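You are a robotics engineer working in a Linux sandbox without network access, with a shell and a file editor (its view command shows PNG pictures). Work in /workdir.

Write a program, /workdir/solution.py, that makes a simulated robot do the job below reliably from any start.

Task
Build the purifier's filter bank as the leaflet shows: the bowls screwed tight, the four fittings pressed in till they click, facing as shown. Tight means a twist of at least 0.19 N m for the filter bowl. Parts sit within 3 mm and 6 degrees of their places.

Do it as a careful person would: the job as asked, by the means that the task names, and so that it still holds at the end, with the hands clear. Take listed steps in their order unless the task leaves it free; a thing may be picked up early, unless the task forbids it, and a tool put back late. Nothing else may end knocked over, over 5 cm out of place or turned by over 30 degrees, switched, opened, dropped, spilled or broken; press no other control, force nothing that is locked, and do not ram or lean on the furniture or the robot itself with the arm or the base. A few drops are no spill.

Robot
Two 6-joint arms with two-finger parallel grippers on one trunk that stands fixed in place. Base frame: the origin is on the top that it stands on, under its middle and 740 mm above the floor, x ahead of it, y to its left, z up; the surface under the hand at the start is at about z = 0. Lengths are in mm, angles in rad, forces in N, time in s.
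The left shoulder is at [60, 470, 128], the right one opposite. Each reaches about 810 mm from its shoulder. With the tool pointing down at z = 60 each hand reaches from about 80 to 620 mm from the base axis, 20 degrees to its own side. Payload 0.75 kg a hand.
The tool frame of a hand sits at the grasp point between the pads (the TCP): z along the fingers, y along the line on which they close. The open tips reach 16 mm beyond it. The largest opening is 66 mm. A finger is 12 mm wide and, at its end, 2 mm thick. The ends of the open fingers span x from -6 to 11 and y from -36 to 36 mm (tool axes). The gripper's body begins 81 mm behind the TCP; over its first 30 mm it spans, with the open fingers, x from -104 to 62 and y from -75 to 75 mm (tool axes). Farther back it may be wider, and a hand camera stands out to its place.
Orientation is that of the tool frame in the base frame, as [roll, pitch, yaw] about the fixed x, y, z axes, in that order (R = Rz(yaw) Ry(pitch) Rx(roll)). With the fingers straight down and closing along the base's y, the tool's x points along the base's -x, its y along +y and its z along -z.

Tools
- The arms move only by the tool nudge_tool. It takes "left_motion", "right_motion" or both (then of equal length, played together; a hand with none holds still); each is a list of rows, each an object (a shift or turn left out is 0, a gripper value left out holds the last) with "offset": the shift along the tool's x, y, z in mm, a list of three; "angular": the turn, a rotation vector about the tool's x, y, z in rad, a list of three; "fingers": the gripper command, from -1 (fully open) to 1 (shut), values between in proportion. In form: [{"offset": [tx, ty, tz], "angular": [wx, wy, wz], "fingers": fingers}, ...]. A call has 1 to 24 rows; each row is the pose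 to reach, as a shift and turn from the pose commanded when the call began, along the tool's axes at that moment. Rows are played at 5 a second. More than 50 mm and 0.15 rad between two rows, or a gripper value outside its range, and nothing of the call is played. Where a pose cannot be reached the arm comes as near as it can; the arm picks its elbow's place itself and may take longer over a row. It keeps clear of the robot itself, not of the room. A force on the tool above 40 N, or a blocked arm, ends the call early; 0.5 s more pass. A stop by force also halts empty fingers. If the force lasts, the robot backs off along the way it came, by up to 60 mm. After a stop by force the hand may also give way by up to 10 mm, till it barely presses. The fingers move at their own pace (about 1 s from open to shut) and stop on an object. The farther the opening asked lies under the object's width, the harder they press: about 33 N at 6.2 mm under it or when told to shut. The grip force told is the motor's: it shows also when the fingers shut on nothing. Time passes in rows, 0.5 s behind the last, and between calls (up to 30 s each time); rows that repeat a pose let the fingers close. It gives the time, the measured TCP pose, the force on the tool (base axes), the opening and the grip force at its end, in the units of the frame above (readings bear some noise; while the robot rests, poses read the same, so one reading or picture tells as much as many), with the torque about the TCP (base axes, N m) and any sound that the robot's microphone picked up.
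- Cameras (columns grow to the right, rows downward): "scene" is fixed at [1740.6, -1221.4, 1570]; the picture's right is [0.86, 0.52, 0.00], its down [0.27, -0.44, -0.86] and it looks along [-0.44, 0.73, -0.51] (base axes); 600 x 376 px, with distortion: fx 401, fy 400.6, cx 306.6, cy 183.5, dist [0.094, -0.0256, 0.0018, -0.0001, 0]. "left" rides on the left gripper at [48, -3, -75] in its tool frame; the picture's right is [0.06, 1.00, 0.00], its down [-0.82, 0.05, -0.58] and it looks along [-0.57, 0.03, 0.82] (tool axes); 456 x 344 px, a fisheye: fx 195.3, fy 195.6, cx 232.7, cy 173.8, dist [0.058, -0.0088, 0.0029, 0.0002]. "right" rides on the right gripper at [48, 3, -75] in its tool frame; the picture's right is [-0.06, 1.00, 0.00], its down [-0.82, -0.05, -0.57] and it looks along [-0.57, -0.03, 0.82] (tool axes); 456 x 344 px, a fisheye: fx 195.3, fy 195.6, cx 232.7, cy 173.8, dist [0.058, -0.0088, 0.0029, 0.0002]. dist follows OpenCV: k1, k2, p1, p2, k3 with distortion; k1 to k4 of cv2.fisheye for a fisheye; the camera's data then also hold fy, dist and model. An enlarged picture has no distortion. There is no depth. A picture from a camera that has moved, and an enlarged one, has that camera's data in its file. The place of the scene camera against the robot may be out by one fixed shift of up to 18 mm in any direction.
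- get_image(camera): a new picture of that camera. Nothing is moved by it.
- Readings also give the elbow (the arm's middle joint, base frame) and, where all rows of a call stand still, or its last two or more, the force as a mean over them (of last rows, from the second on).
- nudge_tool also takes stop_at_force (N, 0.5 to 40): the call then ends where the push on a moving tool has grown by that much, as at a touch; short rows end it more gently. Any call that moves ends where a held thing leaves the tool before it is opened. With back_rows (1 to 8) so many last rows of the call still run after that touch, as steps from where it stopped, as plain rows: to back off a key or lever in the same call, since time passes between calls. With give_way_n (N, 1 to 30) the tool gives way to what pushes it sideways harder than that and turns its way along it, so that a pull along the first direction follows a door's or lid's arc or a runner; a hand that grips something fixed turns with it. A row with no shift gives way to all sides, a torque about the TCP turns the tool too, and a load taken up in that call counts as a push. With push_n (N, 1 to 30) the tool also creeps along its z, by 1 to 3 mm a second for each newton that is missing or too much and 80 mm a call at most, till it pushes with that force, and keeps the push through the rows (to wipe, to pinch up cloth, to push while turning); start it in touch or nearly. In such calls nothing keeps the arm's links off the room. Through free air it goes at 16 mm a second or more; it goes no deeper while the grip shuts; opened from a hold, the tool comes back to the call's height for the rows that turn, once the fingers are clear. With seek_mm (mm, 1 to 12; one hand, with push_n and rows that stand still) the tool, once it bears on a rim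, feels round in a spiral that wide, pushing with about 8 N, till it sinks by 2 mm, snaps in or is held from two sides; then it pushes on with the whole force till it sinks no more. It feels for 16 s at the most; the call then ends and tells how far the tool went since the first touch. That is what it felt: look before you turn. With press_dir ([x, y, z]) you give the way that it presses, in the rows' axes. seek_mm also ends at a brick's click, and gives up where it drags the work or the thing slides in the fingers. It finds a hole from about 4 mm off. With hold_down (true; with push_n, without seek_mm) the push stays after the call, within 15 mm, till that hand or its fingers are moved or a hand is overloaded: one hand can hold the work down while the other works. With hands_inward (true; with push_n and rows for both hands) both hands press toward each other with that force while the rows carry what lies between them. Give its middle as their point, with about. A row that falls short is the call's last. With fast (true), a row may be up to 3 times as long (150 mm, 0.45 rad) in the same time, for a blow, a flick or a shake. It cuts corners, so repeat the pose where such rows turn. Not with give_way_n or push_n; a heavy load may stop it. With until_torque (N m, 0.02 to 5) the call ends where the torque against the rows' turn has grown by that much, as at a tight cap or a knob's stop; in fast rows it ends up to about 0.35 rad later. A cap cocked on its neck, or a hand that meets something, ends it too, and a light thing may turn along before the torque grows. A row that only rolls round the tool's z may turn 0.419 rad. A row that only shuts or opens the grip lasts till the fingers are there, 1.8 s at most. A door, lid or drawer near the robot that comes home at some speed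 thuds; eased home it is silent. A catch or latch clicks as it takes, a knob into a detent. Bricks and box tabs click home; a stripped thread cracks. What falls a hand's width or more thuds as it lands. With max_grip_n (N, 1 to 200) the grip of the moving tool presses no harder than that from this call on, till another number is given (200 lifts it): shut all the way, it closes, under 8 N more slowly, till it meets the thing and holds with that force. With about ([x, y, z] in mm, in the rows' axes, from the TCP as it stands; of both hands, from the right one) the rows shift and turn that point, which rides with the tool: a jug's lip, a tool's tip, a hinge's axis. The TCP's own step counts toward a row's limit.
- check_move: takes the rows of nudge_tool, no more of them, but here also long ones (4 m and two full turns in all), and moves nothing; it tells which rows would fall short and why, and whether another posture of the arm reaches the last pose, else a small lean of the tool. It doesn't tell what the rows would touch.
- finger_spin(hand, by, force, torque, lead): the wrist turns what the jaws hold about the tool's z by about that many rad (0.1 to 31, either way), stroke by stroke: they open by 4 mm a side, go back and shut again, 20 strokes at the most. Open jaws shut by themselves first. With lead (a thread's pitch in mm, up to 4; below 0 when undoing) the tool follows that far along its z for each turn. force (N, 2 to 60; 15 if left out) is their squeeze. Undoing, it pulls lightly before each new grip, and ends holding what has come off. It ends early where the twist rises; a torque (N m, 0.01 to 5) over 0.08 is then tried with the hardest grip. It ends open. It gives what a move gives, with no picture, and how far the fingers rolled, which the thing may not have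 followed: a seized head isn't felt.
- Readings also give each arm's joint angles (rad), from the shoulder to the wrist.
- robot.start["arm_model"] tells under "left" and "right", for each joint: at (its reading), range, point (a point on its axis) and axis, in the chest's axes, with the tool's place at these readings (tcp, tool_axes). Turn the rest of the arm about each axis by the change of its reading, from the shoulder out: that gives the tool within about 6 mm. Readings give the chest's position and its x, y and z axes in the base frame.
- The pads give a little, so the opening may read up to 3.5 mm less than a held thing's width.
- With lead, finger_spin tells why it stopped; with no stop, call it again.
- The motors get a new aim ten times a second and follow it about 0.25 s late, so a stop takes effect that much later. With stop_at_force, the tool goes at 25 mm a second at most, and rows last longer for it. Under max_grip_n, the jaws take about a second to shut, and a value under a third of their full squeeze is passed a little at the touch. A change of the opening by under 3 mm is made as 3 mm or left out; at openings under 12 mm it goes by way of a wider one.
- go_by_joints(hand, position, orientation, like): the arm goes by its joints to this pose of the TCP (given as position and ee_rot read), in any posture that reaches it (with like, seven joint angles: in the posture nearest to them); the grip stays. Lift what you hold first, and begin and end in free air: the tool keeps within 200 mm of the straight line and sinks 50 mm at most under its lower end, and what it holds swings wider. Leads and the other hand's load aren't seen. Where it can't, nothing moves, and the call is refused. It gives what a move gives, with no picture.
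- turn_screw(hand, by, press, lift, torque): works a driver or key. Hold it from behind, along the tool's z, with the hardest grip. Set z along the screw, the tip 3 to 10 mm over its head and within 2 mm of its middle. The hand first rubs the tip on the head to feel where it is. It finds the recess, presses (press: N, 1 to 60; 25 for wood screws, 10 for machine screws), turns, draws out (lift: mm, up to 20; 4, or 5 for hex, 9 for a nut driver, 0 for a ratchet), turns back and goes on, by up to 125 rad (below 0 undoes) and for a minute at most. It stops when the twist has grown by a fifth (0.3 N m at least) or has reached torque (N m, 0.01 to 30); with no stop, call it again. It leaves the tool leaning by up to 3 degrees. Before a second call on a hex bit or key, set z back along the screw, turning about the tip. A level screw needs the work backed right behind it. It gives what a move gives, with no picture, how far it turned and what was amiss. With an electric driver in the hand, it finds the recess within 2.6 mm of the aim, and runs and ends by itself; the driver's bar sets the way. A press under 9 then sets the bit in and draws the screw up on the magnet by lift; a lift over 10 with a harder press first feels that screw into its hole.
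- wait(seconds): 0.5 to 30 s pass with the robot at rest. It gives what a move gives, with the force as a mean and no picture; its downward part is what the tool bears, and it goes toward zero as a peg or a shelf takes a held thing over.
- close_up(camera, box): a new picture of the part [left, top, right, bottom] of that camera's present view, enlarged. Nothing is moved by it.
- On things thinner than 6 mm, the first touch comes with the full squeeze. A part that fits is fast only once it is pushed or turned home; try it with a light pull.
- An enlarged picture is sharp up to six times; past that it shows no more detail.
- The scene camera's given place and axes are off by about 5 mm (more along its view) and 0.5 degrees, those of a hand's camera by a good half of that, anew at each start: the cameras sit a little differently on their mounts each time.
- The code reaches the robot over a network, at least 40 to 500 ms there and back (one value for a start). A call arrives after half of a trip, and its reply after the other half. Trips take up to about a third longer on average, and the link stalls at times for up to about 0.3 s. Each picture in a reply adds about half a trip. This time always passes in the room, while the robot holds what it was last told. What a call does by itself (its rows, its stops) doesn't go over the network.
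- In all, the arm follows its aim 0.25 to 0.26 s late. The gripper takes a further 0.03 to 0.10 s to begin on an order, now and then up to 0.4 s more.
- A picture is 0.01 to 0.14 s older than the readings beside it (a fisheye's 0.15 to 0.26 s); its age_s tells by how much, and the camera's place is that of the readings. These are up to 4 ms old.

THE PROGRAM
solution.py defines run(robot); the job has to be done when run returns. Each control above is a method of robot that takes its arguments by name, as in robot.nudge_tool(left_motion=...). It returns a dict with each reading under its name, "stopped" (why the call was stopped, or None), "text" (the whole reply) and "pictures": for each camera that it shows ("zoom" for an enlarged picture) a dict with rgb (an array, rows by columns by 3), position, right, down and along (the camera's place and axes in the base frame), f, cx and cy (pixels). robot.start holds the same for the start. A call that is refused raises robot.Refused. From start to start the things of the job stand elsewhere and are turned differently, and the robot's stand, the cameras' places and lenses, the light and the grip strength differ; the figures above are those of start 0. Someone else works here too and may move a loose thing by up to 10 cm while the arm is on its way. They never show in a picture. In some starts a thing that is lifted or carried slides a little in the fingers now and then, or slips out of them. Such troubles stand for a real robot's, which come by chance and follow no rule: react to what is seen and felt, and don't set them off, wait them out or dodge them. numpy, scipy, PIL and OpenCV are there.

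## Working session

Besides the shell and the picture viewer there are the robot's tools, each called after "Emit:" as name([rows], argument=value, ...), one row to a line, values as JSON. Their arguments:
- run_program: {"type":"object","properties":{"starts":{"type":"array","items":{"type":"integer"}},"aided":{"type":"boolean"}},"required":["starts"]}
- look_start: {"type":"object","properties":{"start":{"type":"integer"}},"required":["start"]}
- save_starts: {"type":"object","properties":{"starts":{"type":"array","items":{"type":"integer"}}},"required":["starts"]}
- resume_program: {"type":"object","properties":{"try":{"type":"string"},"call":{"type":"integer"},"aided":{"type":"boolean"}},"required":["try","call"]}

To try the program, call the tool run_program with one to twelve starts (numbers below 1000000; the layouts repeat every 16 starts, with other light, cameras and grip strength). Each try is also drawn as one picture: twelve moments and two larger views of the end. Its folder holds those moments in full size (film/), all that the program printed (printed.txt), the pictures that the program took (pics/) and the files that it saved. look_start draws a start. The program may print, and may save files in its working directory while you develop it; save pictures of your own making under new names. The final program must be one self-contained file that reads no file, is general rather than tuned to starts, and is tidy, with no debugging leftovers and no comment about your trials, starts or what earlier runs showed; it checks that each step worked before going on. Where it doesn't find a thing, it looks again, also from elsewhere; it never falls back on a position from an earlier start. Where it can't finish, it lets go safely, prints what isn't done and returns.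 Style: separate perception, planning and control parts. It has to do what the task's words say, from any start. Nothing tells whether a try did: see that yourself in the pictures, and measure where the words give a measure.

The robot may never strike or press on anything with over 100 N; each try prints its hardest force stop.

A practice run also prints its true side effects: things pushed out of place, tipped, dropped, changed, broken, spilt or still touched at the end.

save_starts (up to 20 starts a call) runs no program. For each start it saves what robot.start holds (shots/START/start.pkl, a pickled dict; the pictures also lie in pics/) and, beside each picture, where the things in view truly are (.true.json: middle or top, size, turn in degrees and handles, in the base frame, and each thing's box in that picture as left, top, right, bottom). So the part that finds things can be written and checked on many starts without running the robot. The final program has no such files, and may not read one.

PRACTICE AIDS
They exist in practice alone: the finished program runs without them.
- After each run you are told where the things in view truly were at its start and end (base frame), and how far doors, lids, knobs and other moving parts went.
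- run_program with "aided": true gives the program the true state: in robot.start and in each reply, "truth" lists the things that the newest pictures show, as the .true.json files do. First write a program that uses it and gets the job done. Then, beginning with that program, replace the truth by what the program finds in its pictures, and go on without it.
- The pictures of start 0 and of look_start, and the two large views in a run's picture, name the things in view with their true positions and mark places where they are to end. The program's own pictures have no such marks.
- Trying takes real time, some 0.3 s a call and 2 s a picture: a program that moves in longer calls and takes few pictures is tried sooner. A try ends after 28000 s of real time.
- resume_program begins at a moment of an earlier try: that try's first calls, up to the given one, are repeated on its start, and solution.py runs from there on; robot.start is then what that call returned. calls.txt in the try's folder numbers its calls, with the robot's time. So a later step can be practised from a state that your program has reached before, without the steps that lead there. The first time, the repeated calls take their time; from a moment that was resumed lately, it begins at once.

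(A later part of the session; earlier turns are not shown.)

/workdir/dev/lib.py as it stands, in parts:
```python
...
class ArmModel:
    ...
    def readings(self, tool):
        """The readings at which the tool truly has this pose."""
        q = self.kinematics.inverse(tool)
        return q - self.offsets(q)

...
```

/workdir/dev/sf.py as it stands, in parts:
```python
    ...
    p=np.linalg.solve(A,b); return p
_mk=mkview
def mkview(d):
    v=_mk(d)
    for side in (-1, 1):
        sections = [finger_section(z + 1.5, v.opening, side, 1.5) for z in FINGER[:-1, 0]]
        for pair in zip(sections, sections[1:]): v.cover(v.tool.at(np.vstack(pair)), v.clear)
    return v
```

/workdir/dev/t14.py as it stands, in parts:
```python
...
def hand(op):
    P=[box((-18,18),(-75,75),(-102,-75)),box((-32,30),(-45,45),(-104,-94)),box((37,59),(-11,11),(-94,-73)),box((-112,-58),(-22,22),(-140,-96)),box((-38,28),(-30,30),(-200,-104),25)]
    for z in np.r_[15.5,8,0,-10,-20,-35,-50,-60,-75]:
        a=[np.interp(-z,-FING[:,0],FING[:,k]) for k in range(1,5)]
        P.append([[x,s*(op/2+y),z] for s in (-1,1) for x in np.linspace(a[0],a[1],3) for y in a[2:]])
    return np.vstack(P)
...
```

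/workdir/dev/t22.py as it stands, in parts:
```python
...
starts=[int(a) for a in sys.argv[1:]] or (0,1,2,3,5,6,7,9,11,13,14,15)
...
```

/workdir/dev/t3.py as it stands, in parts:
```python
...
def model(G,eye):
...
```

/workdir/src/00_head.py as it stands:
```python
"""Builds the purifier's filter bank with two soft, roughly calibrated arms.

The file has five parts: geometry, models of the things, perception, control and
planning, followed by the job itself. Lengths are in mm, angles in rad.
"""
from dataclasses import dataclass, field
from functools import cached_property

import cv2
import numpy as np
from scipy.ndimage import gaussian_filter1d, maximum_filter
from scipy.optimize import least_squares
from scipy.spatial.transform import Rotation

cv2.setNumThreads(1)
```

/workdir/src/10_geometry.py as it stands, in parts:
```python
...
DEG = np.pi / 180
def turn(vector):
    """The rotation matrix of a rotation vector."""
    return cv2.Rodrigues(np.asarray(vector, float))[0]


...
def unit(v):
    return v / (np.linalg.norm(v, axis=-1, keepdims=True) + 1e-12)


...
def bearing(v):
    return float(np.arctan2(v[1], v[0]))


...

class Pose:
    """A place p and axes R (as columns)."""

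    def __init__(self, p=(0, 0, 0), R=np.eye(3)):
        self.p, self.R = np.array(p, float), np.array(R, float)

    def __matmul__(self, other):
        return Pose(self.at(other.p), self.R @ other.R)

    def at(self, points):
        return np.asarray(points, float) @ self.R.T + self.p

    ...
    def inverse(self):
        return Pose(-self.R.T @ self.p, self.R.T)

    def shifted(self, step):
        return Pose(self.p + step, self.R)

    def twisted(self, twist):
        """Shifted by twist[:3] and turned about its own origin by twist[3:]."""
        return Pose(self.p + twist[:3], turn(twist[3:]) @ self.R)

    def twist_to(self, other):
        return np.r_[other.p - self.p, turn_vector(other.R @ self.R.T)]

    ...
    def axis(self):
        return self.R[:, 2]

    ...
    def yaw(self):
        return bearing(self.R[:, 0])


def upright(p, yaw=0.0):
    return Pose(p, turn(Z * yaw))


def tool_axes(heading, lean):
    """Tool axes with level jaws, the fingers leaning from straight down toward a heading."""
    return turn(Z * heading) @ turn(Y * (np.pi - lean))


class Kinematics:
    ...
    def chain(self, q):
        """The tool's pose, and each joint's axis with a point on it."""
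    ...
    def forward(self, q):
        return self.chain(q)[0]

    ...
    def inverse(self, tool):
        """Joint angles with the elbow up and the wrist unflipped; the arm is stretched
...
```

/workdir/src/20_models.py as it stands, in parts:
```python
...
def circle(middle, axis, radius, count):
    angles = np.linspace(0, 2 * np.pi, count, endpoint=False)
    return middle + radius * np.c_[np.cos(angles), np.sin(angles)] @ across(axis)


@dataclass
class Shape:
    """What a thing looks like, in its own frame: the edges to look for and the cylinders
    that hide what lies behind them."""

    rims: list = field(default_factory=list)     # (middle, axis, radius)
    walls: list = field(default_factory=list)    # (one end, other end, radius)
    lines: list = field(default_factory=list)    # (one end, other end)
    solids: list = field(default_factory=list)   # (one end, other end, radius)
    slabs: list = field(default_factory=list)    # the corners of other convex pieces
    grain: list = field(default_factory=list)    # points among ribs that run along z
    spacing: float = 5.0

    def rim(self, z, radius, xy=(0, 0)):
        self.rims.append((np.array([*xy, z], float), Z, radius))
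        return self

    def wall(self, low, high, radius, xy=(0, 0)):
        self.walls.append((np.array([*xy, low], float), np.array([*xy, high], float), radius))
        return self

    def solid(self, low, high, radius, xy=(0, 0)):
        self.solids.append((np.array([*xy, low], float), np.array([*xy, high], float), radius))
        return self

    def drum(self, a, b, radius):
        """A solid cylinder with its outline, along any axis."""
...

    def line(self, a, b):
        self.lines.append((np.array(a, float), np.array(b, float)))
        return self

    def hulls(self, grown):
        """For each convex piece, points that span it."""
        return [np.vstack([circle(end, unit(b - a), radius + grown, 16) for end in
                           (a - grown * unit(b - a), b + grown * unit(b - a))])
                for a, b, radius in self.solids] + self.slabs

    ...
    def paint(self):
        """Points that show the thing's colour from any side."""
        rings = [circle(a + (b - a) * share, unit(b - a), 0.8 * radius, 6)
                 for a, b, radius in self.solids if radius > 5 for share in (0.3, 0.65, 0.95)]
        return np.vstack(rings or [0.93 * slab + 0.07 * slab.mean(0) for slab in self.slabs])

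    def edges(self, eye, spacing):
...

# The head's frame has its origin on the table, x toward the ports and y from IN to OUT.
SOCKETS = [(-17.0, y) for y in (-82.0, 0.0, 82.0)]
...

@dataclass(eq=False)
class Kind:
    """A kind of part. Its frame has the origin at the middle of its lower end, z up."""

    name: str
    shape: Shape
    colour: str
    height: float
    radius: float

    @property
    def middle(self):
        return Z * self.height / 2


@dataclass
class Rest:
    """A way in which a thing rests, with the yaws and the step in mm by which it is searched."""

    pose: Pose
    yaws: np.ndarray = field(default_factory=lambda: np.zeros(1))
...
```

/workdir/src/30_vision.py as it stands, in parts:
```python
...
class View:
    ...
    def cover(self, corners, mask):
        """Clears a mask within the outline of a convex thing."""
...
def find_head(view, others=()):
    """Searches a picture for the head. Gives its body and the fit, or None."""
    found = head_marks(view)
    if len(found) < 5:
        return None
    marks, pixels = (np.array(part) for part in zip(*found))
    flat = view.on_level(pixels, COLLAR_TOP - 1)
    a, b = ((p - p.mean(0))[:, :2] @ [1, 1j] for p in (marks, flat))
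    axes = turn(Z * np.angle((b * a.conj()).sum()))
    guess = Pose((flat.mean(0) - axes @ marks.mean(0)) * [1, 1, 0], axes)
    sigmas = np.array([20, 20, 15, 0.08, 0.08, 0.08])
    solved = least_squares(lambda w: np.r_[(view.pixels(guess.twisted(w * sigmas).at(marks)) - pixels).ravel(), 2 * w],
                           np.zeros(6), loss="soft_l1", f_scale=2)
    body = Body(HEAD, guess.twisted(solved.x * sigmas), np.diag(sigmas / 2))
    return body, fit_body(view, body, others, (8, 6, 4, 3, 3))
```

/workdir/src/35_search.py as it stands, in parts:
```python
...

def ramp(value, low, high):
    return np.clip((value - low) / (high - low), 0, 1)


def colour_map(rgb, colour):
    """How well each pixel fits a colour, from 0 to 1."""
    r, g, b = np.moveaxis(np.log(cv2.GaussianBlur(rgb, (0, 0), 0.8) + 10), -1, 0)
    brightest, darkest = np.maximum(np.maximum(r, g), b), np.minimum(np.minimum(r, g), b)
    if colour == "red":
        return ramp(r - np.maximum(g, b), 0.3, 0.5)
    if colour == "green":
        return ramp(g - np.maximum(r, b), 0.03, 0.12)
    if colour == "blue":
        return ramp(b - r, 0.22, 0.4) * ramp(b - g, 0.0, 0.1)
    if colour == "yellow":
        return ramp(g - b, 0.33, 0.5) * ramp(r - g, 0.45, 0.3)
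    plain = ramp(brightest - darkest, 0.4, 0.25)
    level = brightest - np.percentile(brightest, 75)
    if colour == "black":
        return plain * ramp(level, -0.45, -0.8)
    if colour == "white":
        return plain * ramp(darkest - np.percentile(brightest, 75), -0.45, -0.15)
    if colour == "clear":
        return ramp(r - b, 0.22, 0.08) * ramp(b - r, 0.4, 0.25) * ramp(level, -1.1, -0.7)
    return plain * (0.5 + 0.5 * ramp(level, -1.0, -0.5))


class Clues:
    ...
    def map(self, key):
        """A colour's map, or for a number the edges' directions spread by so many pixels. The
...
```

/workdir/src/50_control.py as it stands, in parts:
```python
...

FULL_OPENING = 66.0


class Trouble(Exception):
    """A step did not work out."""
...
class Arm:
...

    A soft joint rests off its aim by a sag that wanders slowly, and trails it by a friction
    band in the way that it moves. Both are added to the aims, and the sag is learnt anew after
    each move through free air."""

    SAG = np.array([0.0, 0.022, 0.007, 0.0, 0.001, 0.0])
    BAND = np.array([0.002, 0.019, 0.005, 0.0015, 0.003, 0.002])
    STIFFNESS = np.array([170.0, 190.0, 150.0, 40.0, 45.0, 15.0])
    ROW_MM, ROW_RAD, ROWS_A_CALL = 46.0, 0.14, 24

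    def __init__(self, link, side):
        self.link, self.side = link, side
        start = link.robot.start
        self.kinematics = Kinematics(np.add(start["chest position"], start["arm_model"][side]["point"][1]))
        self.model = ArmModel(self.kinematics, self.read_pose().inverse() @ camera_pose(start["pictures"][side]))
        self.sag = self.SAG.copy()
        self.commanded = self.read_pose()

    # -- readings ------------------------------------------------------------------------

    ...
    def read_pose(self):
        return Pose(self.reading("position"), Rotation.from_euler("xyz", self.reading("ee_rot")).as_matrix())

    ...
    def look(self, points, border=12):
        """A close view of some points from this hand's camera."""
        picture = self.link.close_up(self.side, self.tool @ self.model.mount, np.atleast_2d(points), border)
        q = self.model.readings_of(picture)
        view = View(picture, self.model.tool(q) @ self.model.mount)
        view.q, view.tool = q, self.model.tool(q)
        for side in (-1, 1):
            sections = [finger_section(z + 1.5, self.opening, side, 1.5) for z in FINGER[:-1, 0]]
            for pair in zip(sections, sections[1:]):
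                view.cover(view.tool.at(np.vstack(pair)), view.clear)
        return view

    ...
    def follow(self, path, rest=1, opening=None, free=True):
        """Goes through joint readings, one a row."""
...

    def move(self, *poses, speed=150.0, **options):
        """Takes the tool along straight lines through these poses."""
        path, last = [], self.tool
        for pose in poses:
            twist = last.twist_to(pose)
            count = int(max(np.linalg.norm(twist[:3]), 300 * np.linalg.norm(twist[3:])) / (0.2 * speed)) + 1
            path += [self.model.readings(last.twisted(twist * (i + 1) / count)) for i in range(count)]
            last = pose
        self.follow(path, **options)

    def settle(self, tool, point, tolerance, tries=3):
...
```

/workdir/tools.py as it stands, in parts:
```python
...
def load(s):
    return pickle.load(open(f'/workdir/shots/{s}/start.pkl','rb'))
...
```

View /workdir/view/a.png

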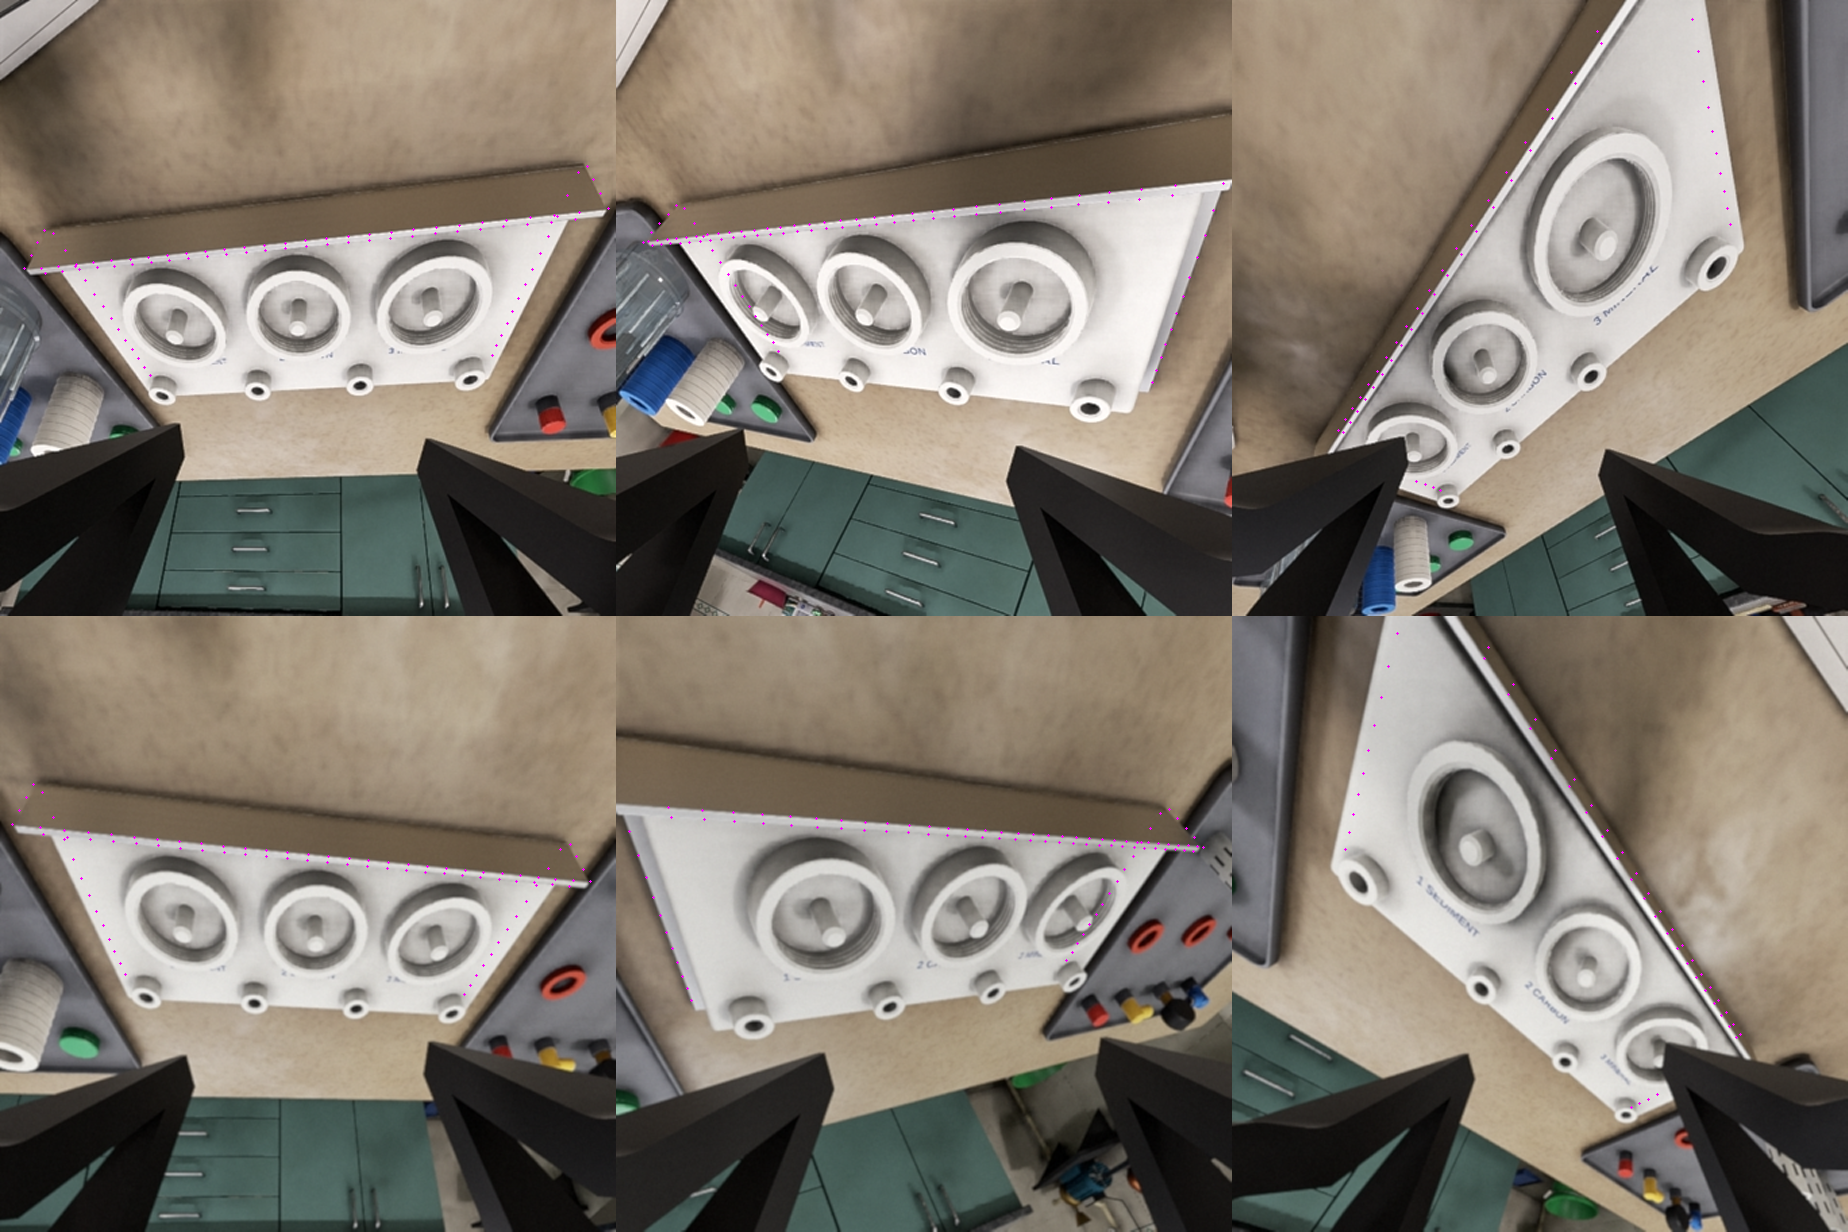

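```bash
cd /workdir && python3 - <<'EOF'
s=open('src/20_models.py').read()
head=s[:s.index("# The head's frame has its origin")]
head=head.replace('''    """What a thing looks like, in its own frame: the edges to look for and the cylinders
    that hide what lies behind them."""
''','''    """A thing in its own frame: the edges to look for, the cylinders that hide what lies behind
    them, and the further convex pieces that take up room."""
''').replace('''    slabs: list = field(default_factory=list)    # the corners of other convex pieces
''','''    blocks: list = field(default_factory=list)   # the corners of a convex piece
    spots: list = field(default_factory=list)    # points that show its colour, if no solids do
''').replace("for a, b, radius in self.solids] + self.slabs","for a, b, radius in self.solids] + self.blocks")
head=head.replace('''        rings = [circle(a + (b - a) * share, unit(b - a), 0.8 * radius, 6)
                 for a, b, radius in self.solids if radius > 5 for share in (0.3, 0.65, 0.95)]
        return np.vstack(rings or [0.93 * slab + 0.07 * slab.mean(0) for slab in self.slabs])
''','''        return np.vstack(self.spots or [circle(a + (b - a) * share, unit(b - a), 0.8 * radius, 6) for a, b, radius
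                                        in self.solids if radius > 6.5 for share in (0.3, 0.65, 0.95)])

    @cached_property
    def faces(self):
        """For each block, the planes that bound it."""
        return [np.unique(ConvexHull(block).equations.round(5), axis=0) for block in self.blocks]

    @cached_property
    def skin(self):
        """Points all over the thing."""
        rings = [circle(a + (b - a) * share, unit(b - a), radius, 10) for a, b, radius in self.solids
                 for share in np.linspace(0, 1, int(np.linalg.norm(b - a) / 25) + 2)]
        return np.vstack(rings + self.blocks)
''')
head=head.replace('''    def line(self, a, b):''','''    def block(self, x, y, z):
        self.blocks.append(np.array(list(product(x, y, z)), float))
        return self

    def pillar(self, low, high, radius, xy=(0, 0)):
        self.blocks.append(np.vstack([circle((*xy, z), Z, radius / np.cos(np.pi / 12), 12) for z in (low, high)]))
        return self

    def line(self, a, b):''')
open('src/20_shapes.py','w').write(head+'''@dataclass(eq=False)
class Body:
    """A shape at a pose. The columns of spread are the twists by which it may be off."""

    shape: Shape
    pose: Pose
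    spread: np.ndarray = field(default_factory=lambda: np.zeros((6, 0)))


def spread_about(frame, origin, *sigmas):
    """The spread of a body at an origin, with errors along and about another frame's axes."""
    shifts = [np.r_[axis, 0, 0, 0] for axis in frame.R.T]
    turns = [np.r_[np.cross(axis, origin - frame.p), axis] for axis in frame.R.T]
    return np.array(shifts + turns).T * sigmas


def uncertain(shape, pose, *sigmas, frame=None):
    """A body that may be off along and about the axes of a frame, by default upright at its origin."""
    return Body(shape, pose, spread_about(frame or Pose(pose.p), pose.p, *sigmas))
''')
import os; os.remove('src/20_models.py')
EOF
cat > src/22_hand.py <<'EOF'
# --------------------------------------------------------------------------------------
# The hand, in the tool's frame
# --------------------------------------------------------------------------------------

FULL_OPENING = 66.0
# Sections of a finger: z, least and greatest x, and its inner and outer face beyond the opening.
FINGER = np.array([[15.5, -2.5, 7.5, 0.0, 2.0], [0.0, -9.0, 12.0, 1.3, 9.5], [-35.0, -24.0, 21.0, 4.3, 25.0],
                   [-50.0, -29.0, 30.0, 5.6, 29.0], [-60.0, -24.0, 26.0, 6.5, 29.0], [-75.0, -19.0, 22.0, 6.5, 29.0]])
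TIP_X, TIP_Z, TIP_HALF_WIDTH = 2.5, 15.5, 5.0
# Boxes round the rail, its plate, the two cameras and the wrist: the spans of x, y and z.
HAND_BOXES = [((-18, 18), (-75, 75), (-102, -75)), ((-32, 30), (-45, 45), (-104, -94)),
              ((37, 61), (-11, 11), (-94, -73)), ((-112, -58), (-22, 22), (-140, -96)),
              ((-38, 28), (-30, 30), (-200, -104))]


def finger_section(z, opening, side, grown=0.0, count=2):
    low, high, inner, outer = (np.interp(-z, -FINGER[:, 0], column) for column in FINGER.T[1:])
    return np.array([[x, side * (opening / 2 + y), z] for x in np.linspace(low - grown, high + grown, count)
                     for y in (inner - grown, outer + grown)])


def finger_pieces(opening, grown=0.0):
    return [np.vstack([finger_section(z + grown, opening, side, grown) for z in pair])
            for side in (-1, 1) for pair in zip(FINGER[:-1, 0], FINGER[1:, 0])]


def box_points(spans, step):
    """Points on the faces of a box."""
    axes = [np.linspace(low, high, int((high - low) / step) + 2) for low, high in spans]
    grid = np.array(list(product(*axes)))
    return grid[((grid == grid.min(0)) | (grid == grid.max(0))).any(1)]


@lru_cache(None)
def hand_shape(opening):
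    shape = Shape(blocks=finger_pieces(opening))
    for spans in HAND_BOXES:
        shape.block(*spans)
    return shape


@lru_cache(None)
def hand_points(opening):
    """Points on the hand, each with the room that it needs round it."""
    fingers = np.vstack([finger_section(z, opening, side, count=3 if z > -15 else 4)
                         for z in (15.5, 8, 0, -10, -20, -35, -50, -62) for side in (-1, 1)])
    body = np.vstack([box_points(spans, 17 if spans[2][0] > -150 else 34) for spans in HAND_BOXES])
    points = np.vstack([fingers, body])
    return points, np.interp(-points[:, 2], [-12, 0, 70], [0, 0.7, 4])


@dataclass(eq=False)
class Grasp:
    """The tool's pose in a part's frame, the part's width between the jaws, and how poor a
    choice it is."""

    tool: Pose
    width: float
    cost: float

    def spun(self, angle):
        return Grasp(upright((0, 0, 0), angle) @ self.tool, self.width, self.cost)


def grasps(point, width, headings, leans, pad=3.0, above=-99.0, cost=0.0):
    """Grasps with level jaws that hold a point of a part at z = pad of the tool, or nearer to the
    tips where these have to stay above some height of the part. Angles are in degrees."""
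    found = []
    for heading, lean in product(headings, leans):
        R, depth = tool_axes(heading * DEG, lean * DEG), pad
        if abs(lean) < 80:
            free = point[2] - above - TIP_HALF_WIDTH * abs(np.sin(lean * DEG))
            depth = max(pad, TIP_Z - free / np.cos(lean * DEG))
        awkward = ((abs(lean) - 15) / 40) ** 2 + 0.7 * (lean < 0)
        found.append(Grasp(Pose(point - R @ [TIP_X, 0, depth], R), width, cost + awkward))
    return found
EOF
cat > src/24_things.py <<'EOF'
# --------------------------------------------------------------------------------------
# The head, the leaflet and the parts
# --------------------------------------------------------------------------------------

# The head's frame has its origin on the table, x toward the ports and y from IN to OUT.
SOCKETS = [(-17.0, y) for y in (-82.0, 0.0, 82.0)]
PORTS = [(46.1, y) for y in (-123.0, -41.0, 41.0, 123.0)]
DECK, COLLAR_TOP, PEG_TOP, PORT_TOP, TUBE_TOP, CAP_TOP = 24.0, 40.0, 47.0, 38.2, 121.0, 126.0
WALL_X, WALL_TOP = -66.5, 47.0
TRAY_TOP, TRAY_RIM, HOLDER_FLOOR = 4.0, 13.0, 6.0


def head_shape():
    shape = Shape(spots=[(x, y, DECK) for x in (20, 55) for y in (-82, 0, 82)])
    shape.line((62.5, -135, DECK), (62.5, 135, DECK))
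    shape.block((-66, 66), (-150, 150), (0, DECK)).block((WALL_X - 2, WALL_X + 2), (-150, 150), (0, WALL_TOP))
    for xy in SOCKETS:
        shape.rim(COLLAR_TOP, 32.8, xy).rim(COLLAR_TOP, 27.55, xy).pillar(DECK, COLLAR_TOP, 32.8, xy)
        shape.rim(PEG_TOP, 3.75, xy).wall(38, 44, 5.54, xy).solid(DECK, PEG_TOP - 1.5, 5.5, xy)
    for xy in PORTS:
        shape.rim(PORT_TOP, 4.87, xy).rim(PORT_TOP, 10.35, xy).solid(DECK, PORT_TOP, 10.35, xy)
    return shape


def leaflet_shape():
    """A board that leans back from its front edge, which is the frame's y axis, over a flat base."""
    board = np.array([[0, -210, 1], [0, 210, 1], [-133, 210, 269], [-133, -210, 269]], float)
    back = np.array([[-193, -210, 1], [-193, 210, 1]], float)
    shape = Shape(blocks=[np.vstack([board, back])], spots=list(0.93 * board + 0.07 * board.mean(0)), spacing=14.0)
    for a, b in zip([*board, *back], [*np.roll(board, 1, axis=0), *board[:2]]):
        shape.line(a, b)
    return shape


def sleeve(height, radius, bore, chamfer):
    """A hollow cylinder whose bore is chamfered at both ends."""
    shape = Shape().wall(1, height - 1, radius).solid(chamfer + 0.3, height - chamfer - 0.3, radius - 0.1)
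    return shape.rim(0.5, radius).rim(height - 0.5, radius).rim(chamfer, bore).rim(height - chamfer, bore)


def bowl_shape():
    shape = Shape().rim(0, 25.6).wall(1, 15, 25.6).rim(15, 29).rim(19, 29).wall(72, 107, 26.1)
    shape.grain = [point for z in (27, 40, 53, 66) for point in circle(Z * z, Z, 22, 7)]
    return shape.rim(108, 26.1).rim(112, 22.2).solid(1, 107, 25.4).pillar(0, 111, 26)


def stem():
    return Shape(spacing=3.0).drum((0, 0, 1), (0, 0, 12), 4.4)


def elbow_shape():
    """An elbow whose branch points along x."""
    shape = stem().drum((0, 0, 12.7), (0, 0, 36), 8.0).rim(38, 6.0).drum((21.4, 0, 29), (23.1, 0, 29), 6.05)
    root, end = np.array([[4.0, 0, 29], [20.5, 0, 29]])
    shape.rims += [(end, X, 7.5), (end + 2.6 * X, X, 2.9)]
    shape.walls.append((root, end, 7.5))
    shape.solids.append((root, end - 0.3 * X, 7.4))
    return shape


def gauge_shape():
    """A gauge whose dial faces along x."""
    shape = stem().drum((-6.7, 0, 42), (8.3, 0, 42), 19.0).solid(12, 24, 6.4)
    shape.rims.append((np.array([-8.8, 0, 42]), X, 17.05))
    return shape


@dataclass(eq=False)
class Kind:
    """A kind of thing. A part's frame has its origin at the middle of its foot, z up."""

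    name: str
    shape: Shape
    colour: str
    height: float = 0.0
    radius: float = 100.0
    grasps: list = ()
    entries: tuple = ()      # the heights at which its foot passes onto or into something
    home: float = 0.0        # the height of its foot in its seat
    pushes: tuple = ()       # the forces in N with which it is pressed home, in turn
    facing: float = None     # the yaw that it has in its seat, unless it is round
    clicks: bool = False
    reversible: bool = False

    @property
    def middle(self):
        return Z * self.height / 2

    @property
    def spins(self):
        """The turns about its axis that leave it the same."""
        return np.arange(-180, 180, 10) * DEG if self.facing is None else np.zeros(1)


STEEP, SLANTED = (5, 15, 25, 33, 40), (5, 15, 25, 35, 45, 55, 65)


def long_grasps(height, width, top, lying_pad):
    """Grasps near the top of a long part, and across its middle for when it lies."""
    return (grasps((0, 0, top), width, [0], SLANTED, 4.0) + grasps((0, 0, top), width, [0], (-25, -45), 4.0)
            + grasps((0, 0, 0.45 * height), width, [0], (-90, 90, -105, 105), lying_pad, cost=-3.0))


def cartridge(name, colour):
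    return Kind(f"{name} cartridge", sleeve(79, 19, 9.75, 1.55), colour, 79, 19, long_grasps(79, 38, 64, 2.0),
                (TUBE_TOP,), 34.0, (3, 9), reversible=True)


def fitting(name, shape, colour, height, radius, ways, facing):
    return Kind(name, shape, colour, height, radius, ways, (PORT_TOP,), 26.0, (12, 19, 26, 32), facing, clicks=True)


ELBOW_GRASPS = (grasps((1, 0, 29), 16, (0, 180), (-25, -10) + SLANTED, 6.0, 16.5)
                + grasps((-1, 0, 25), 16, [0], (45, 55, 62), 9.0, 16.5, 0.3)
                + grasps((-1, 0, 25), 16, [180], (-40, -50), 9.0, 16.5, 0.3)
                + grasps((14, 0, 29), 15, [180], SLANTED, 9.0, cost=1.0))
GAUGE_GRASPS = (grasps((0, 0, 45), 17, (-90, 90), (-25, -10) + SLANTED, 6.0)
                + grasps((0, 0, 53), 17, (-90, 90), STEEP, 8.0, cost=0.2)
                + grasps((0, 12, 39), 17, [-90], (45, 55, 65), 10.0, cost=0.3)
                + grasps((0, 0, 42), 38, (0, 180), (-25, -10) + SLANTED, 8.0, cost=0.3))

HEAD = Kind("filter head", head_shape(), "white")
LEAFLET = Kind("leaflet", leaflet_shape(), "white")
HOLDER = Shape().drum((0, 0, -2), (0, 0, 12.3), 9.0)
TUBE = Kind("core tube", sleeve(96, 8.9, 5.85, 0.8), "grey", 96, 9, long_grasps(96, 18, 80, 9.0),
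            (PEG_TOP,), 25.0, (3, 9), reversible=True)
SEAL = Kind("rubber seal", sleeve(9.3, 16, 9.6, 1.35), "red", 9.3, 16, grasps((0, 0, 6.5), 32, [0], STEEP, above=1.5),
            (TUBE_TOP,), 25.0, reversible=True)
SEDIMENT, CARBON, MINERAL = cartridge("sediment", "white"), cartridge("carbon", "black"), cartridge("mineral", "blue")
CAP = Kind("end cap", Shape().drum((0, 0, 0.3), (0, 0, 12.75), 17).rim(14, 15.8), "green", 14, 17,
           grasps((0, 0, 8.5), 34, [0], STEEP, above=2.2), (TUBE_TOP,), 112.0, (6, 13, 20))
BOWL = Kind("filter bowl", bowl_shape(), "clear", 112, 26, long_grasps(112, 53, 96, 2.0), (CAP_TOP, COLLAR_TOP), 25.0)
INLET = fitting("blue inlet elbow", elbow_shape(), "blue", 38, 8, ELBOW_GRASPS, -np.pi / 2)
OUTLET = fitting("yellow outlet elbow", elbow_shape(), "yellow", 38, 8, ELBOW_GRASPS, np.pi / 2)
GAUGE = fitting("pressure gauge", gauge_shape(), "black", 61, 8.5, GAUGE_GRASPS, 0.0)
STOPPER = fitting("red stopper", stem().drum((0, 0, 12), (0, 0, 28.7), 9.0).rim(30, 7.8), "red", 30, 9,
                  grasps((0, 0, 24), 18, [0], SLANTED[:-1], above=16.5), None)

# The leaflet's steps. Within a step the seat that is farthest from the parts' tray comes first.
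STEPS = ([(TUBE, xy) for xy in SOCKETS] + [(SEAL, xy) for xy in SOCKETS]
         + list(zip((MINERAL, CARBON, SEDIMENT), SOCKETS[::-1]))
         + [(CAP, xy) for xy in SOCKETS[::-1]] + [(BOWL, xy) for xy in SOCKETS[::-1]]
         + [(INLET, PORTS[0]), (OUTLET, PORTS[3]), (GAUGE, PORTS[1]), (STOPPER, PORTS[2])])


@dataclass(eq=False)
class Part:
    """One part. Its pose is in the base frame while it is loose, in the head's while it is on
    its seat, and None while it is held or not found."""

    kind: Kind
    pose: Pose = None
    seat: tuple = None


class World:
    """Where everything is believed to be."""

    def __init__(self):
        self.head, self.leaflet, self.holders = None, None, []
        self.parts = [Part(kind) for kind, _ in STEPS]

    def pose_of(self, part):
        return self.head @ part.pose if part.seat else part.pose

    def part_bodies(self, but=None):
        parts = [Body(p.kind.shape, self.pose_of(p)) for p in self.parts if p.pose and p is not but]
        return parts + [Body(HOLDER, pose) for pose in self.holders]

    def bodies(self, but=None):
        fixtures = [Body(kind.shape, pose) for kind, pose in ((HEAD, self.head), (LEAFLET, self.leaflet)) if pose]
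        return fixtures + self.part_bodies(but)
EOF
cat > src/60_planning.py <<'EOF'
# ======================================================================================
# Planning
# ======================================================================================

BACK_OFF = 55.0   # how far a hand stands back along its axis before and after a grasp
HOVER = 13.0      # how far a part stands over its seat while it is looked at
LIFT = 32.0       # how far a part is raised straight up from where it stood


class Room:
    """The space that some bodies take up."""

    def __init__(self, bodies):
        solids = [(*body.pose.at([a, b]), radius) for body in bodies for a, b, radius in body.shape.solids]
        a, b, self.radii = (np.array(column) for column in zip(*solids, (-Z * 999, -Z * 998, 0)))
        self.starts, self.axes, self.lengths = a, unit(b - a), np.linalg.norm(b - a, axis=1)
        faces = [np.c_[f[:, :3] @ body.pose.R.T, f[:, 3] - f[:, :3] @ body.pose.R.T @ body.pose.p]
                 for body in bodies for f in body.shape.faces] + [np.array([[0, 0, 1, 999]])]
        self.faces, self.firsts = np.vstack(faces), np.cumsum([0] + [len(f) for f in faces[:-1]])

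    def distances(self, points):
        heights = points @ self.axes.T - (self.starts * self.axes).sum(1)
        squares = (points ** 2).sum(1)[:, None] - 2 * points @ self.starts.T + (self.starts ** 2).sum(1)
        radial = np.sqrt(np.maximum(squares - heights ** 2, 0)) - self.radii
        axial = np.maximum(-heights, heights - self.lengths) - 0.6
        rounds = np.maximum(radial, axial)
        rounds = np.where((radial > 0) & (axial > 0), np.hypot(radial, axial), rounds)
        blocks = np.maximum.reduceat(points @ self.faces[:, :3].T + self.faces[:, 3], self.firsts, axis=1)
        return np.minimum(rounds.min(1), blocks.min(1))

    def hand_clearance(self, tool, opening):
        points, needs = hand_points(round(opening))
        return float((self.distances(tool.at(points)) - needs).min())

    def clearance(self, arm, tool, opening, floor=TRAY_RIM, load=None):
        """The least room round an arm and its load. The fingertips may go down to a floor, which
        counts for less since it is known well; all else keeps above the trays' rims."""
        points, needs = hand_points(round(opening))
        heights = tool.at(points)[:, 2] - needs - np.where(points[:, 2] > -12, floor - 3, TRAY_RIM)
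        elbow, wrist = arm.kinematics.chain(arm.kinematics.inverse(tool))[2][2:4]
        links = np.vstack([np.linspace(elbow, wrist, 9), np.linspace(arm.kinematics.shoulder, elbow, 4)[1:3]])
        least = min(self.hand_clearance(tool, opening), heights.min(), self.distances(links).min() - 42,
                    wrist[2] - 60)
        if load:
            skin = (tool @ load.hold).at(load.part.kind.shape.skin)
            least = min(least, self.distances(skin).min(), skin[:, 2].min() - TRAY_RIM)
        return float(least)


def posture_cost(arm, tool):
    """How awkward a pose is for an arm, without bound where it cannot be taken."""
    kinematics = arm.kinematics
    stretch = kinematics.stretch(tool)
    if stretch > 594:
        return np.inf
    q = arm.model.readings(tool)
    if q[4] < 0.3 or np.any(q < kinematics.LOW + 0.08) or np.any(q > kinematics.HIGH - 0.08):
        return np.inf
    return (max(stretch - 555, 0) / 35) ** 2 + (q[3] / 1.6) ** 2 + (q[5] / 2.5) ** 2 + (max(0.7 - q[4], 0) / 0.4) ** 2


def crowding_cost(clearance):
    return np.inf if clearance < 1.0 else (max(9 - clearance, 0) / 5) ** 2


def backed(tool, distance=BACK_OFF):
    return tool.shifted(-distance * tool.axis)


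def opened(width, play=7.0):
    return min(width + 2 * play, FULL_OPENING)


def cheapest(options, further_cost):
    """Of pairs of first cost and option, the pair that is least once a further cost is added."""
    best = (np.inf, None)
    for cost, option in sorted(options, key=lambda pair: pair[0]):
        if cost >= best[0]:
            break
        best = min(best, (cost + further_cost(option), option), key=lambda pair: pair[0])
    return best


@dataclass
class Load:
    """A part in a hand: its pose in the tool's frame, and its width between the jaws."""

    part: Part
    hold: Pose
    width: float


@dataclass
class Route:
    """How a part gets to its seat: who picks it and how, and who puts it in."""

    cost: float
    picker: object = None
    grasp: Grasp = None
    placer: object = None


class Planner:
    """Chooses grasps, postures and paths that keep the arms clear of the world and of each other."""

    HAND_OVER_COST = 3.0

    def __init__(self, world, arms):
        self.world, self.arms = world, arms

    def other(self, arm):
        return self.arms[1 - self.arms.index(arm)]

    def room(self, but=None):
        return Room(self.world.bodies(but))

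    def room_with_other_arm(self, arm):
        other = self.other(arm)
        elbow, wrist = other.kinematics.chain(other.kinematics.inverse(other.tool))[2][2:4]
        bodies = [Body(hand_shape(round(other.opening)), other.tool), Body(Shape(solids=[(elbow, wrist, 42)]), Pose())]
        if other.load:
            bodies.append(Body(other.load.part.kind.shape, other.tool @ other.load.hold))
        return Room(self.world.bodies() + bodies)

    # -- picking and placing -------------------------------------------------------------

    def picking(self, arm, part, grasp):
        """The cost of the best spin of a grasp on a part where it is, and the grasp so spun."""
        pose, room = self.world.pose_of(part), self.room(part)
        itself = Room([Body(part.kind.shape, pose)])
        floor = min(pose.at(part.kind.shape.skin)[:, 2].min() - 1, TRAY_RIM)
        wide = opened(grasp.width)

        def postures(spun):
            tool = pose @ spun.tool
            return max(posture_cost(arm, t) for t in (tool, backed(tool), tool.shifted(Z * LIFT)))

        def crowding(spun):
            tool = pose @ spun.tool
            steps = [(backed(tool, d), wide) for d in (0, 18, 36, BACK_OFF)]
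            steps += [(tool.shifted(Z * z), grasp.width) for z in (0, LIFT / 2, LIFT)]
            least = min(room.clearance(arm, t, opening, floor) for t, opening in steps)
            return crowding_cost(min(least, itself.hand_clearance(tool, wide) + 3))

        return cheapest([(postures(g), g) for g in map(grasp.spun, part.kind.spins)], crowding)

    def placing(self, arm, load, seat, spins=None):
        """The cost of the best yaw, in the head's frame, at which to put a held part in, and that yaw."""
        kind, room = load.part.kind, self.room(load.part)
        top, lowest = kind.entries[0] + HOVER, kind.entries[0] - 8 if kind is SEAL else kind.home

        def tool(yaw, z):
            return self.world.head @ upright((*seat, z), yaw) @ load.hold.inverse()

        def postures(yaw):
            return max(posture_cost(arm, t) for t in (tool(yaw, top), tool(yaw, lowest), backed(tool(yaw, lowest))))

        def crowding(yaw):
            steps = [(tool(yaw, z), load.width) for z in np.linspace(top, lowest, int((top - lowest) / 25) + 2)]
            steps += [(backed(tool(yaw, lowest), d), opened(load.width, 5)) for d in (0, 20, BACK_OFF)]
            cost = crowding_cost(min(room.clearance(arm, t, opening) for t, opening in steps))
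            if kind is SEAL and cost < np.inf:
                cost += (self.release_height(arm, load, seat, yaw) - kind.home) / 60
            return cost

        yaws = [kind.facing] if kind.facing is not None else kind.spins if spins is None else spins
        return cheapest([(postures(yaw), yaw) for yaw in yaws], crowding)

    def release_height(self, arm, load, seat, yaw):
        """How far down its tube a seal can be taken before the hand is in the way."""
        room, reached = self.room(load.part), TUBE_TOP - 8
        for z in np.arange(reached - 10, COLLAR_TOP, -10):
            tool = self.world.head @ upright((*seat, z), yaw) @ load.hold.inverse()
            if min(room.clearance(arm, t, opened(load.width, 5)) for t in (tool, backed(tool, 25), backed(tool))) < 4:
                break
            reached = z
        return reached

    def placings(self, arm, part, seat):
        """The grasps with which an arm can put a part in, each after its cost, the best first."""
        costs = [(self.placing(arm, Load(part, g.tool.inverse(), g.width), seat)[0] + g.cost, g)
                 for g in part.kind.grasps if g.tool.axis[2] < -0.3]
        return sorted((pair for pair in costs if pair[0] < np.inf), key=lambda pair: pair[0])

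    def route(self, part, seat):
        """The best way to get a part to its seat, with one hand or from hand to hand."""
        placings = {arm: self.placings(arm, part, seat) for arm in self.arms}
        best = Route(np.inf)
        for arm in self.arms:
            for cost, grasp in placings[arm]:
                if cost < best.cost:
                    more, spun = self.picking(arm, part, grasp)
                    best = min(best, Route(cost + more, arm, spun, arm), key=lambda route: route.cost)
        for arm in self.arms:
            taker = self.other(arm)
            if part.kind is SEAL or not placings[taker] or best.cost < self.HAND_OVER_COST + placings[taker][0][0]:
                continue
            picks = [self.picking(arm, part, grasp) for grasp in part.kind.grasps]

            def onward(grasp):
                return self.meeting(arm, Load(part, grasp.tool.inverse(), grasp.width), placings[taker])[0]

            first = self.HAND_OVER_COST
            cost, grasp = cheapest([(first + cost + 0.2 * g.cost, g) for cost, g in picks if g], onward)
            best = min(best, Route(cost, arm, grasp, taker), key=lambda route: route.cost)
        return best

    # -- from hand to hand ---------------------------------------------------------------

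    def meeting(self, giver, load, placings):
        """The cost of the best way to hand a part over, with the taker's grasp and the part's pose."""
        taker, kind, room = self.other(giver), load.part.kind, self.room(load.part)
        giving = load.hold.inverse()
        givers = [Room([Body(hand_shape(round(width)), giving)]) for width in (load.width, opened(load.width, 5))]

        def hands_apart(grasp):
            wide = opened(grasp.width)
            least = givers[0].hand_clearance(grasp.tool, grasp.width)
            if least > 2:
                takers = Room([Body(hand_shape(round(grasp.width)), grasp.tool)])
                least = min(least, givers[1].hand_clearance(grasp.tool, grasp.width),
                            takers.hand_clearance(giving, load.width),
                            *(givers[0].hand_clearance(backed(grasp.tool, d), wide) for d in (0, 20)))
            return crowding_cost(least - 2)

        poses = {}

        def place_to_meet(grasp):
            cost, poses[grasp] = self.meeting_pose(giver, giving, taker, grasp.tool, room)
            return cost

        options = [(cost + hands_apart(g), g) for cost, grasp in placings[:8] for g in map(grasp.spun, kind.spins[::3])]
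        cost, grasp = cheapest(sorted(options, key=lambda pair: pair[0])[:12], place_to_meet)
        return cost, grasp, poses.get(grasp)

    def meeting_pose(self, giver, giving, taker, taking, room):
        """Where and how turned a part is best held so that both of two tools can be at it."""
        apart, down = unit(giving.axis - taking.axis), unit(giving.axis + taking.axis + 1e-3)
        own = np.array([apart, np.cross(down, apart), down]).T
        across_table = unit(taker.kinematics.shoulder - giver.kinematics.shoulder)
        level = np.array([across_table, np.cross(-Z, across_table), -Z]).T
        between = (giving.p + taking.p) / 2
        options = []
        for pitch, roll, x in product((0, -0.4, -0.8), (0, -0.4, 0.4), (390, 440)):
            R = Rotation.from_matrix(turn(X * roll) @ turn(Y * pitch) @ level @ own.T).as_matrix()
            pose = Pose((x, 0, 215) - R @ between, R)
            cost = sum(max(posture_cost(arm, pose @ tool), posture_cost(arm, backed(pose @ tool)))
                       for arm, tool in ((giver, giving), (taker, taking)))
            options.append((0.5 * cost, pose))

        def crowding(pose):
            return crowding_cost(min(room.clearance(arm, t, FULL_OPENING) for arm, tool in
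                                     ((giver, giving), (taker, taking)) for t in (pose @ tool, backed(pose @ tool))) - 12)

        return cheapest(options, crowding)

    # -- screwing ------------------------------------------------------------------------

    def stroke(self, part):
        """The best arm and grasp for turning a bowl, with the yaws between which it can swing."""
        room, best = self.room(part), (np.inf, None)
        for arm, grasp in product(self.arms, grasps((0, 0, 97), 53, [0], (0, 10, 20, 30, 40), 6.0)):
            toward = bearing(self.world.pose_of(part).p - arm.kinematics.shoulder) - self.world.head.yaw

            def fits(yaw):
                tools = [self.world.head @ upright((*part.seat, z), yaw) @ grasp.tool for z in (BOWL.home, 33)]
                return (all(posture_cost(arm, t) < 2.5 for t in tools)
                        and room.clearance(arm, tools[0], FULL_OPENING) > 4)

            ends = []
            for way in (1, -1):
                yaws = toward + way * np.arange(0, 126, 5) * DEG
                ends.append(list(takewhile(fits, yaws))[-1:])
            if all(ends):
                swing = ends[0][0] - ends[1][0]
                best = min(best, (3.0 / (swing + 0.01) + 0.3 * grasp.cost, (arm, grasp, ends[0][0], ends[1][0])),
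                           key=lambda pair: pair[0])
        return best[1]

    # -- paths ---------------------------------------------------------------------------

    def path(self, arm, goal, opening):
        """Joint readings, one a row, that take an arm to a pose: straight up, across by the
        joints and straight down, as low as leaves enough room."""
        room, start = self.room_with_other_arm(arm), arm.tool
        opening = max(opening, arm.opening)

        def clearance(tool):
            return room.clearance(arm, tool, opening, load=arm.load)

        ends = [(tool.p, clearance(tool)) for tool in (start, goal)]
        best = (-np.inf, None, None)
        for height, middle in product((0, 110, 150, 190, 240, 300), (False, True)):
            vias = [within_reach(arm, tool.shifted(Z * max(height - tool.p[2], 0))) for tool in (start, goal)]
            if middle:
                halfway = (vias[0].p + vias[1].p) / 2
                vias.insert(1, within_reach(arm, vias[0].twisted(vias[0].twist_to(vias[1]) / 2).shifted(
                    Z * 30 + X * max(420 - halfway[0], 0))))
            qs = arm.line(start, vias[0], arm.FAST)
            for a, b in zip(vias, vias[1:]):
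                qs += arm.arc(a, b)
            qs += arm.line(vias[-1], goal, arm.FAST)
            if any(q[4] < 0.15 or np.any(q < arm.kinematics.LOW) or np.any(q > arm.kinematics.HIGH) for q in qs):
                continue
            tools = [arm.model.tool(q) for q in in_steps(qs, 2)]
            found = np.array([clearance(tool) for tool in tools])
            wanted = [min([18] + [free + 0.25 * np.linalg.norm(tool.p - p) for p, free in ends]) for tool in tools]
            spare = (found - wanted).min()
            if spare > -1.5:
                return qs
            best = max(best, (spare, found.min(), qs), key=lambda option: option[0])
        if best[2] is None or best[1] < min(2, *(free - 1 for _, free in ends)):
            raise Trouble(f"the {arm.side} arm has no clear way")
        return best[2]


def in_steps(qs, count):
    return qs[:1] + [a + (b - a) * (i + 1) / count for a, b in zip(qs, qs[1:]) for i in range(count)]


def within_reach(arm, tool, stretch=594.0):
    """A pose drawn toward the shoulder till the arm reaches it."""
    while arm.kinematics.stretch(tool) > stretch:
        tool = tool.shifted(4 * unit((arm.kinematics.shoulder - tool.p + arm.kinematics.HAND * tool.axis) * [1, 1, 0.1]))
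    return tool
EOF
python3 - <<'EOF'
import re
p='/workdir/src/00_head.py'; s=open(p).read()
s=s.replace('from functools import cached_property\n','from functools import cached_property, lru_cache\nfrom itertools import product, takewhile\n').replace('from scipy.spatial.transform','from scipy.spatial import ConvexHull\nfrom scipy.spatial.transform'); open(p,'w').write(s)
p='/workdir/src/30_vision.py'; s=open(p).read()
s=s.replace('Body(HEAD, guess','Body(HEAD.shape, guess'); open(p,'w').write(s)
p='/workdir/src/35_search.py'; s=open(p).read()
s=s.replace("return ramp(g - b, 0.33, 0.5) * ramp(r - g, 0.45, 0.3)","return ramp(g - b, 0.33, 0.5) * ramp(np.abs(r - g - 0.15), 0.3, 0.18)")
s=s.replace('''def ramp(''','''@dataclass
class Rest:
    """A way in which a thing rests, with the yaws and the step in mm by which it is searched."""

    pose: Pose
    yaws: np.ndarray = field(default_factory=lambda: np.zeros(1))
    step: float = 3.0

    @property
    def yaw_step(self):
        return np.ptp(self.yaws[:2])


def ramp(''',1)
open(p,'w').write(s)
p='/workdir/src/50_control.py'; s=open(p).read()
s=s.replace('FULL_OPENING = 66.0\n\n\n','\n')
s=s.replace('''        for side in (-1, 1):
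            sections = [finger_section(z + 1.5, self.opening, side, 1.5) for z in FINGER[:-1, 0]]
            for pair in zip(sections, sections[1:]):
                view.cover(view.tool.at(np.vstack(pair)), view.clear)
''','''        for piece in finger_pieces(self.opening, 1.5):
            view.cover(view.tool.at(piece), view.clear)
''')
s=s.replace('''    def move(self, *poses, speed=150.0, **options):
        """Takes the tool along straight lines through these poses."""
        path, last = [], self.tool
        for pose in poses:
            twist = last.twist_to(pose)
            count = int(max(np.linalg.norm(twist[:3]), 300 * np.linalg.norm(twist[3:])) / (0.2 * speed)) + 1
            path += [self.model.readings(last.twisted(twist * (i + 1) / count)) for i in range(count)]
            last = pose
        self.follow(path, **options)
''','''    def line(self, start, end, speed):
        """The readings, one a row, along a straight line."""
        twist = start.twist_to(end)
        count = int(np.ceil(twist_length(twist) / (self.ROW_TIME * speed) - 0.01))
        return [self.model.readings(start.twisted(twist * (i + 1) / count)) for i in range(count)]

    def arc(self, start, end):
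        """The readings, one a row, of a move in which all joints turn evenly."""
        a, b = self.model.readings(start), self.model.readings(end)
        tools = [self.kinematics.forward(q) for q in np.linspace(a, b, 7)]
        longest = max(twist_length(first.twist_to(second)) for first, second in zip(tools, tools[1:]))
        return list(np.linspace(a, b, int(6 * longest / (self.ROW_TIME * self.FAST)) + 2)[1:])

    def move(self, *poses, speed=150.0, **options):
        """Takes the tool along straight lines through these poses."""
        path = [q for a, b in zip((self.tool, *poses), poses) for q in self.line(a, b, speed)]
        self.follow(path or [self.model.readings(poses[-1])], **options)
''')
s=s.replace("    ROW_MM, ROW_RAD, ROWS_A_CALL = 46.0, 0.14, 24\n","    ROW_MM, ROW_RAD, ROW_TIME, ROWS_A_CALL = 48.0, 0.145, 0.2, 24\n    FAST = 190.0\n")
s=s.replace("        self.commanded = self.read_pose()\n","        self.commanded = self.read_pose()\n        self.load = None\n")
open(p,'w').write(s)
p='/workdir/src/10_geometry.py'; s=open(p).read()
s=s.replace('''class Pose:''','''def twist_length(twist):
    return max(np.linalg.norm(twist[:3]), 290 * np.linalg.norm(twist[3:]))


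class Pose:''')
open(p,'w').write(s)
p='/workdir/dev/sf.py'; s=open(p).read()
s=s[:s.index('_mk=mkview')]+'''_mk=mkview
def mkview(d):
    v=_mk(d)
    for piece in finger_pieces(v.opening,1.5): v.cover(v.tool.at(piece),v.clear)
    return v
def spread_of(*s): return np.diag(s)[:, np.array(s) > 0]
KINDS={k.name:k for k in (TUBE,SEAL,SEDIMENT,CARBON,MINERAL,CAP,BOWL,INLET,OUTLET,GAUGE,STOPPER)}
KINDS.update({'inlet elbow':INLET,'outlet elbow':OUTLET,'flush stopper':STOPPER})
'''
open(p,'w').write(s)
s=open('/workdir/dev/t22.py').read().replace('Body(HEAD,','Body(HEAD.shape,'); open('/workdir/dev/t22.py','w').write(s)
EOF
python3 build.py; cd dev; export OMP_NUM_THREADS=1 OPENBLAS_NUM_THREADS=1; (python3 t22.py 0 1 2 3 5 6 > o1.txt &  python3 t22.py 7 9 11 13 14 15 > o2.txt; wait); cat o1.txt o2.txt | sed 's/.*|filt/filt/'; cat o1.txt o2.txt | grep -o '|yell[^|]*' | tr '\n' ' '
```

```text
filt 0.43(7) 0.41(8) 0.30(11)L[59 vs [58.0]] 0.24!L 32.9
filt 0.52(3) 0.47(2) 0.29(3)L[48 vs [48.0]] 0.19!L 29.9
filt 0.49(3) 0.49(3) 0.39(3) 0.19!L 31.5
filt 0.47(11) 0.51(12) 0.41(8) 0.18!L 30.2
filt 0.57(2) 0.53(2) 0.47(3) 0.20!L 28.7
filt 0.50(1) 0.49(1) 0.48(1) 0.19!L 27.8
filt 0.57(11) 0.52(10) 0.32(15)L[151 vs [-110.0]] 0.17!L 30.0
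filt 0.49(9) 0.40(12)L[-176 vs [-176.0]] 0.39(9) 0.18!L 28.1
filt 0.50(6) 0.49(5) 0.28(8)L[-180 vs [-179.0]] 0.14!L 34.0
filt 0.49(14) 0.43(14) 0.35(16)L[180 vs [179.0]] 0.20!L 34.2
filt 0.57(5) 0.52(4) 0.36(7)L[-29 vs [-29.0]] 0.16!L 28.7
filt 0.55(3) 0.48(3) 0.37(2)L[145 vs [-135.0]] 0.18!L 29.3
|yell 0.40  |yell 0.42  |yell 0.39  |yell 0.35  |yell 0.36  |yell 0.37  |yell 0.38  |yell 0.36  |yell 0.40  |yell 0.35  |yell 0.34  |yell 0.32  
```

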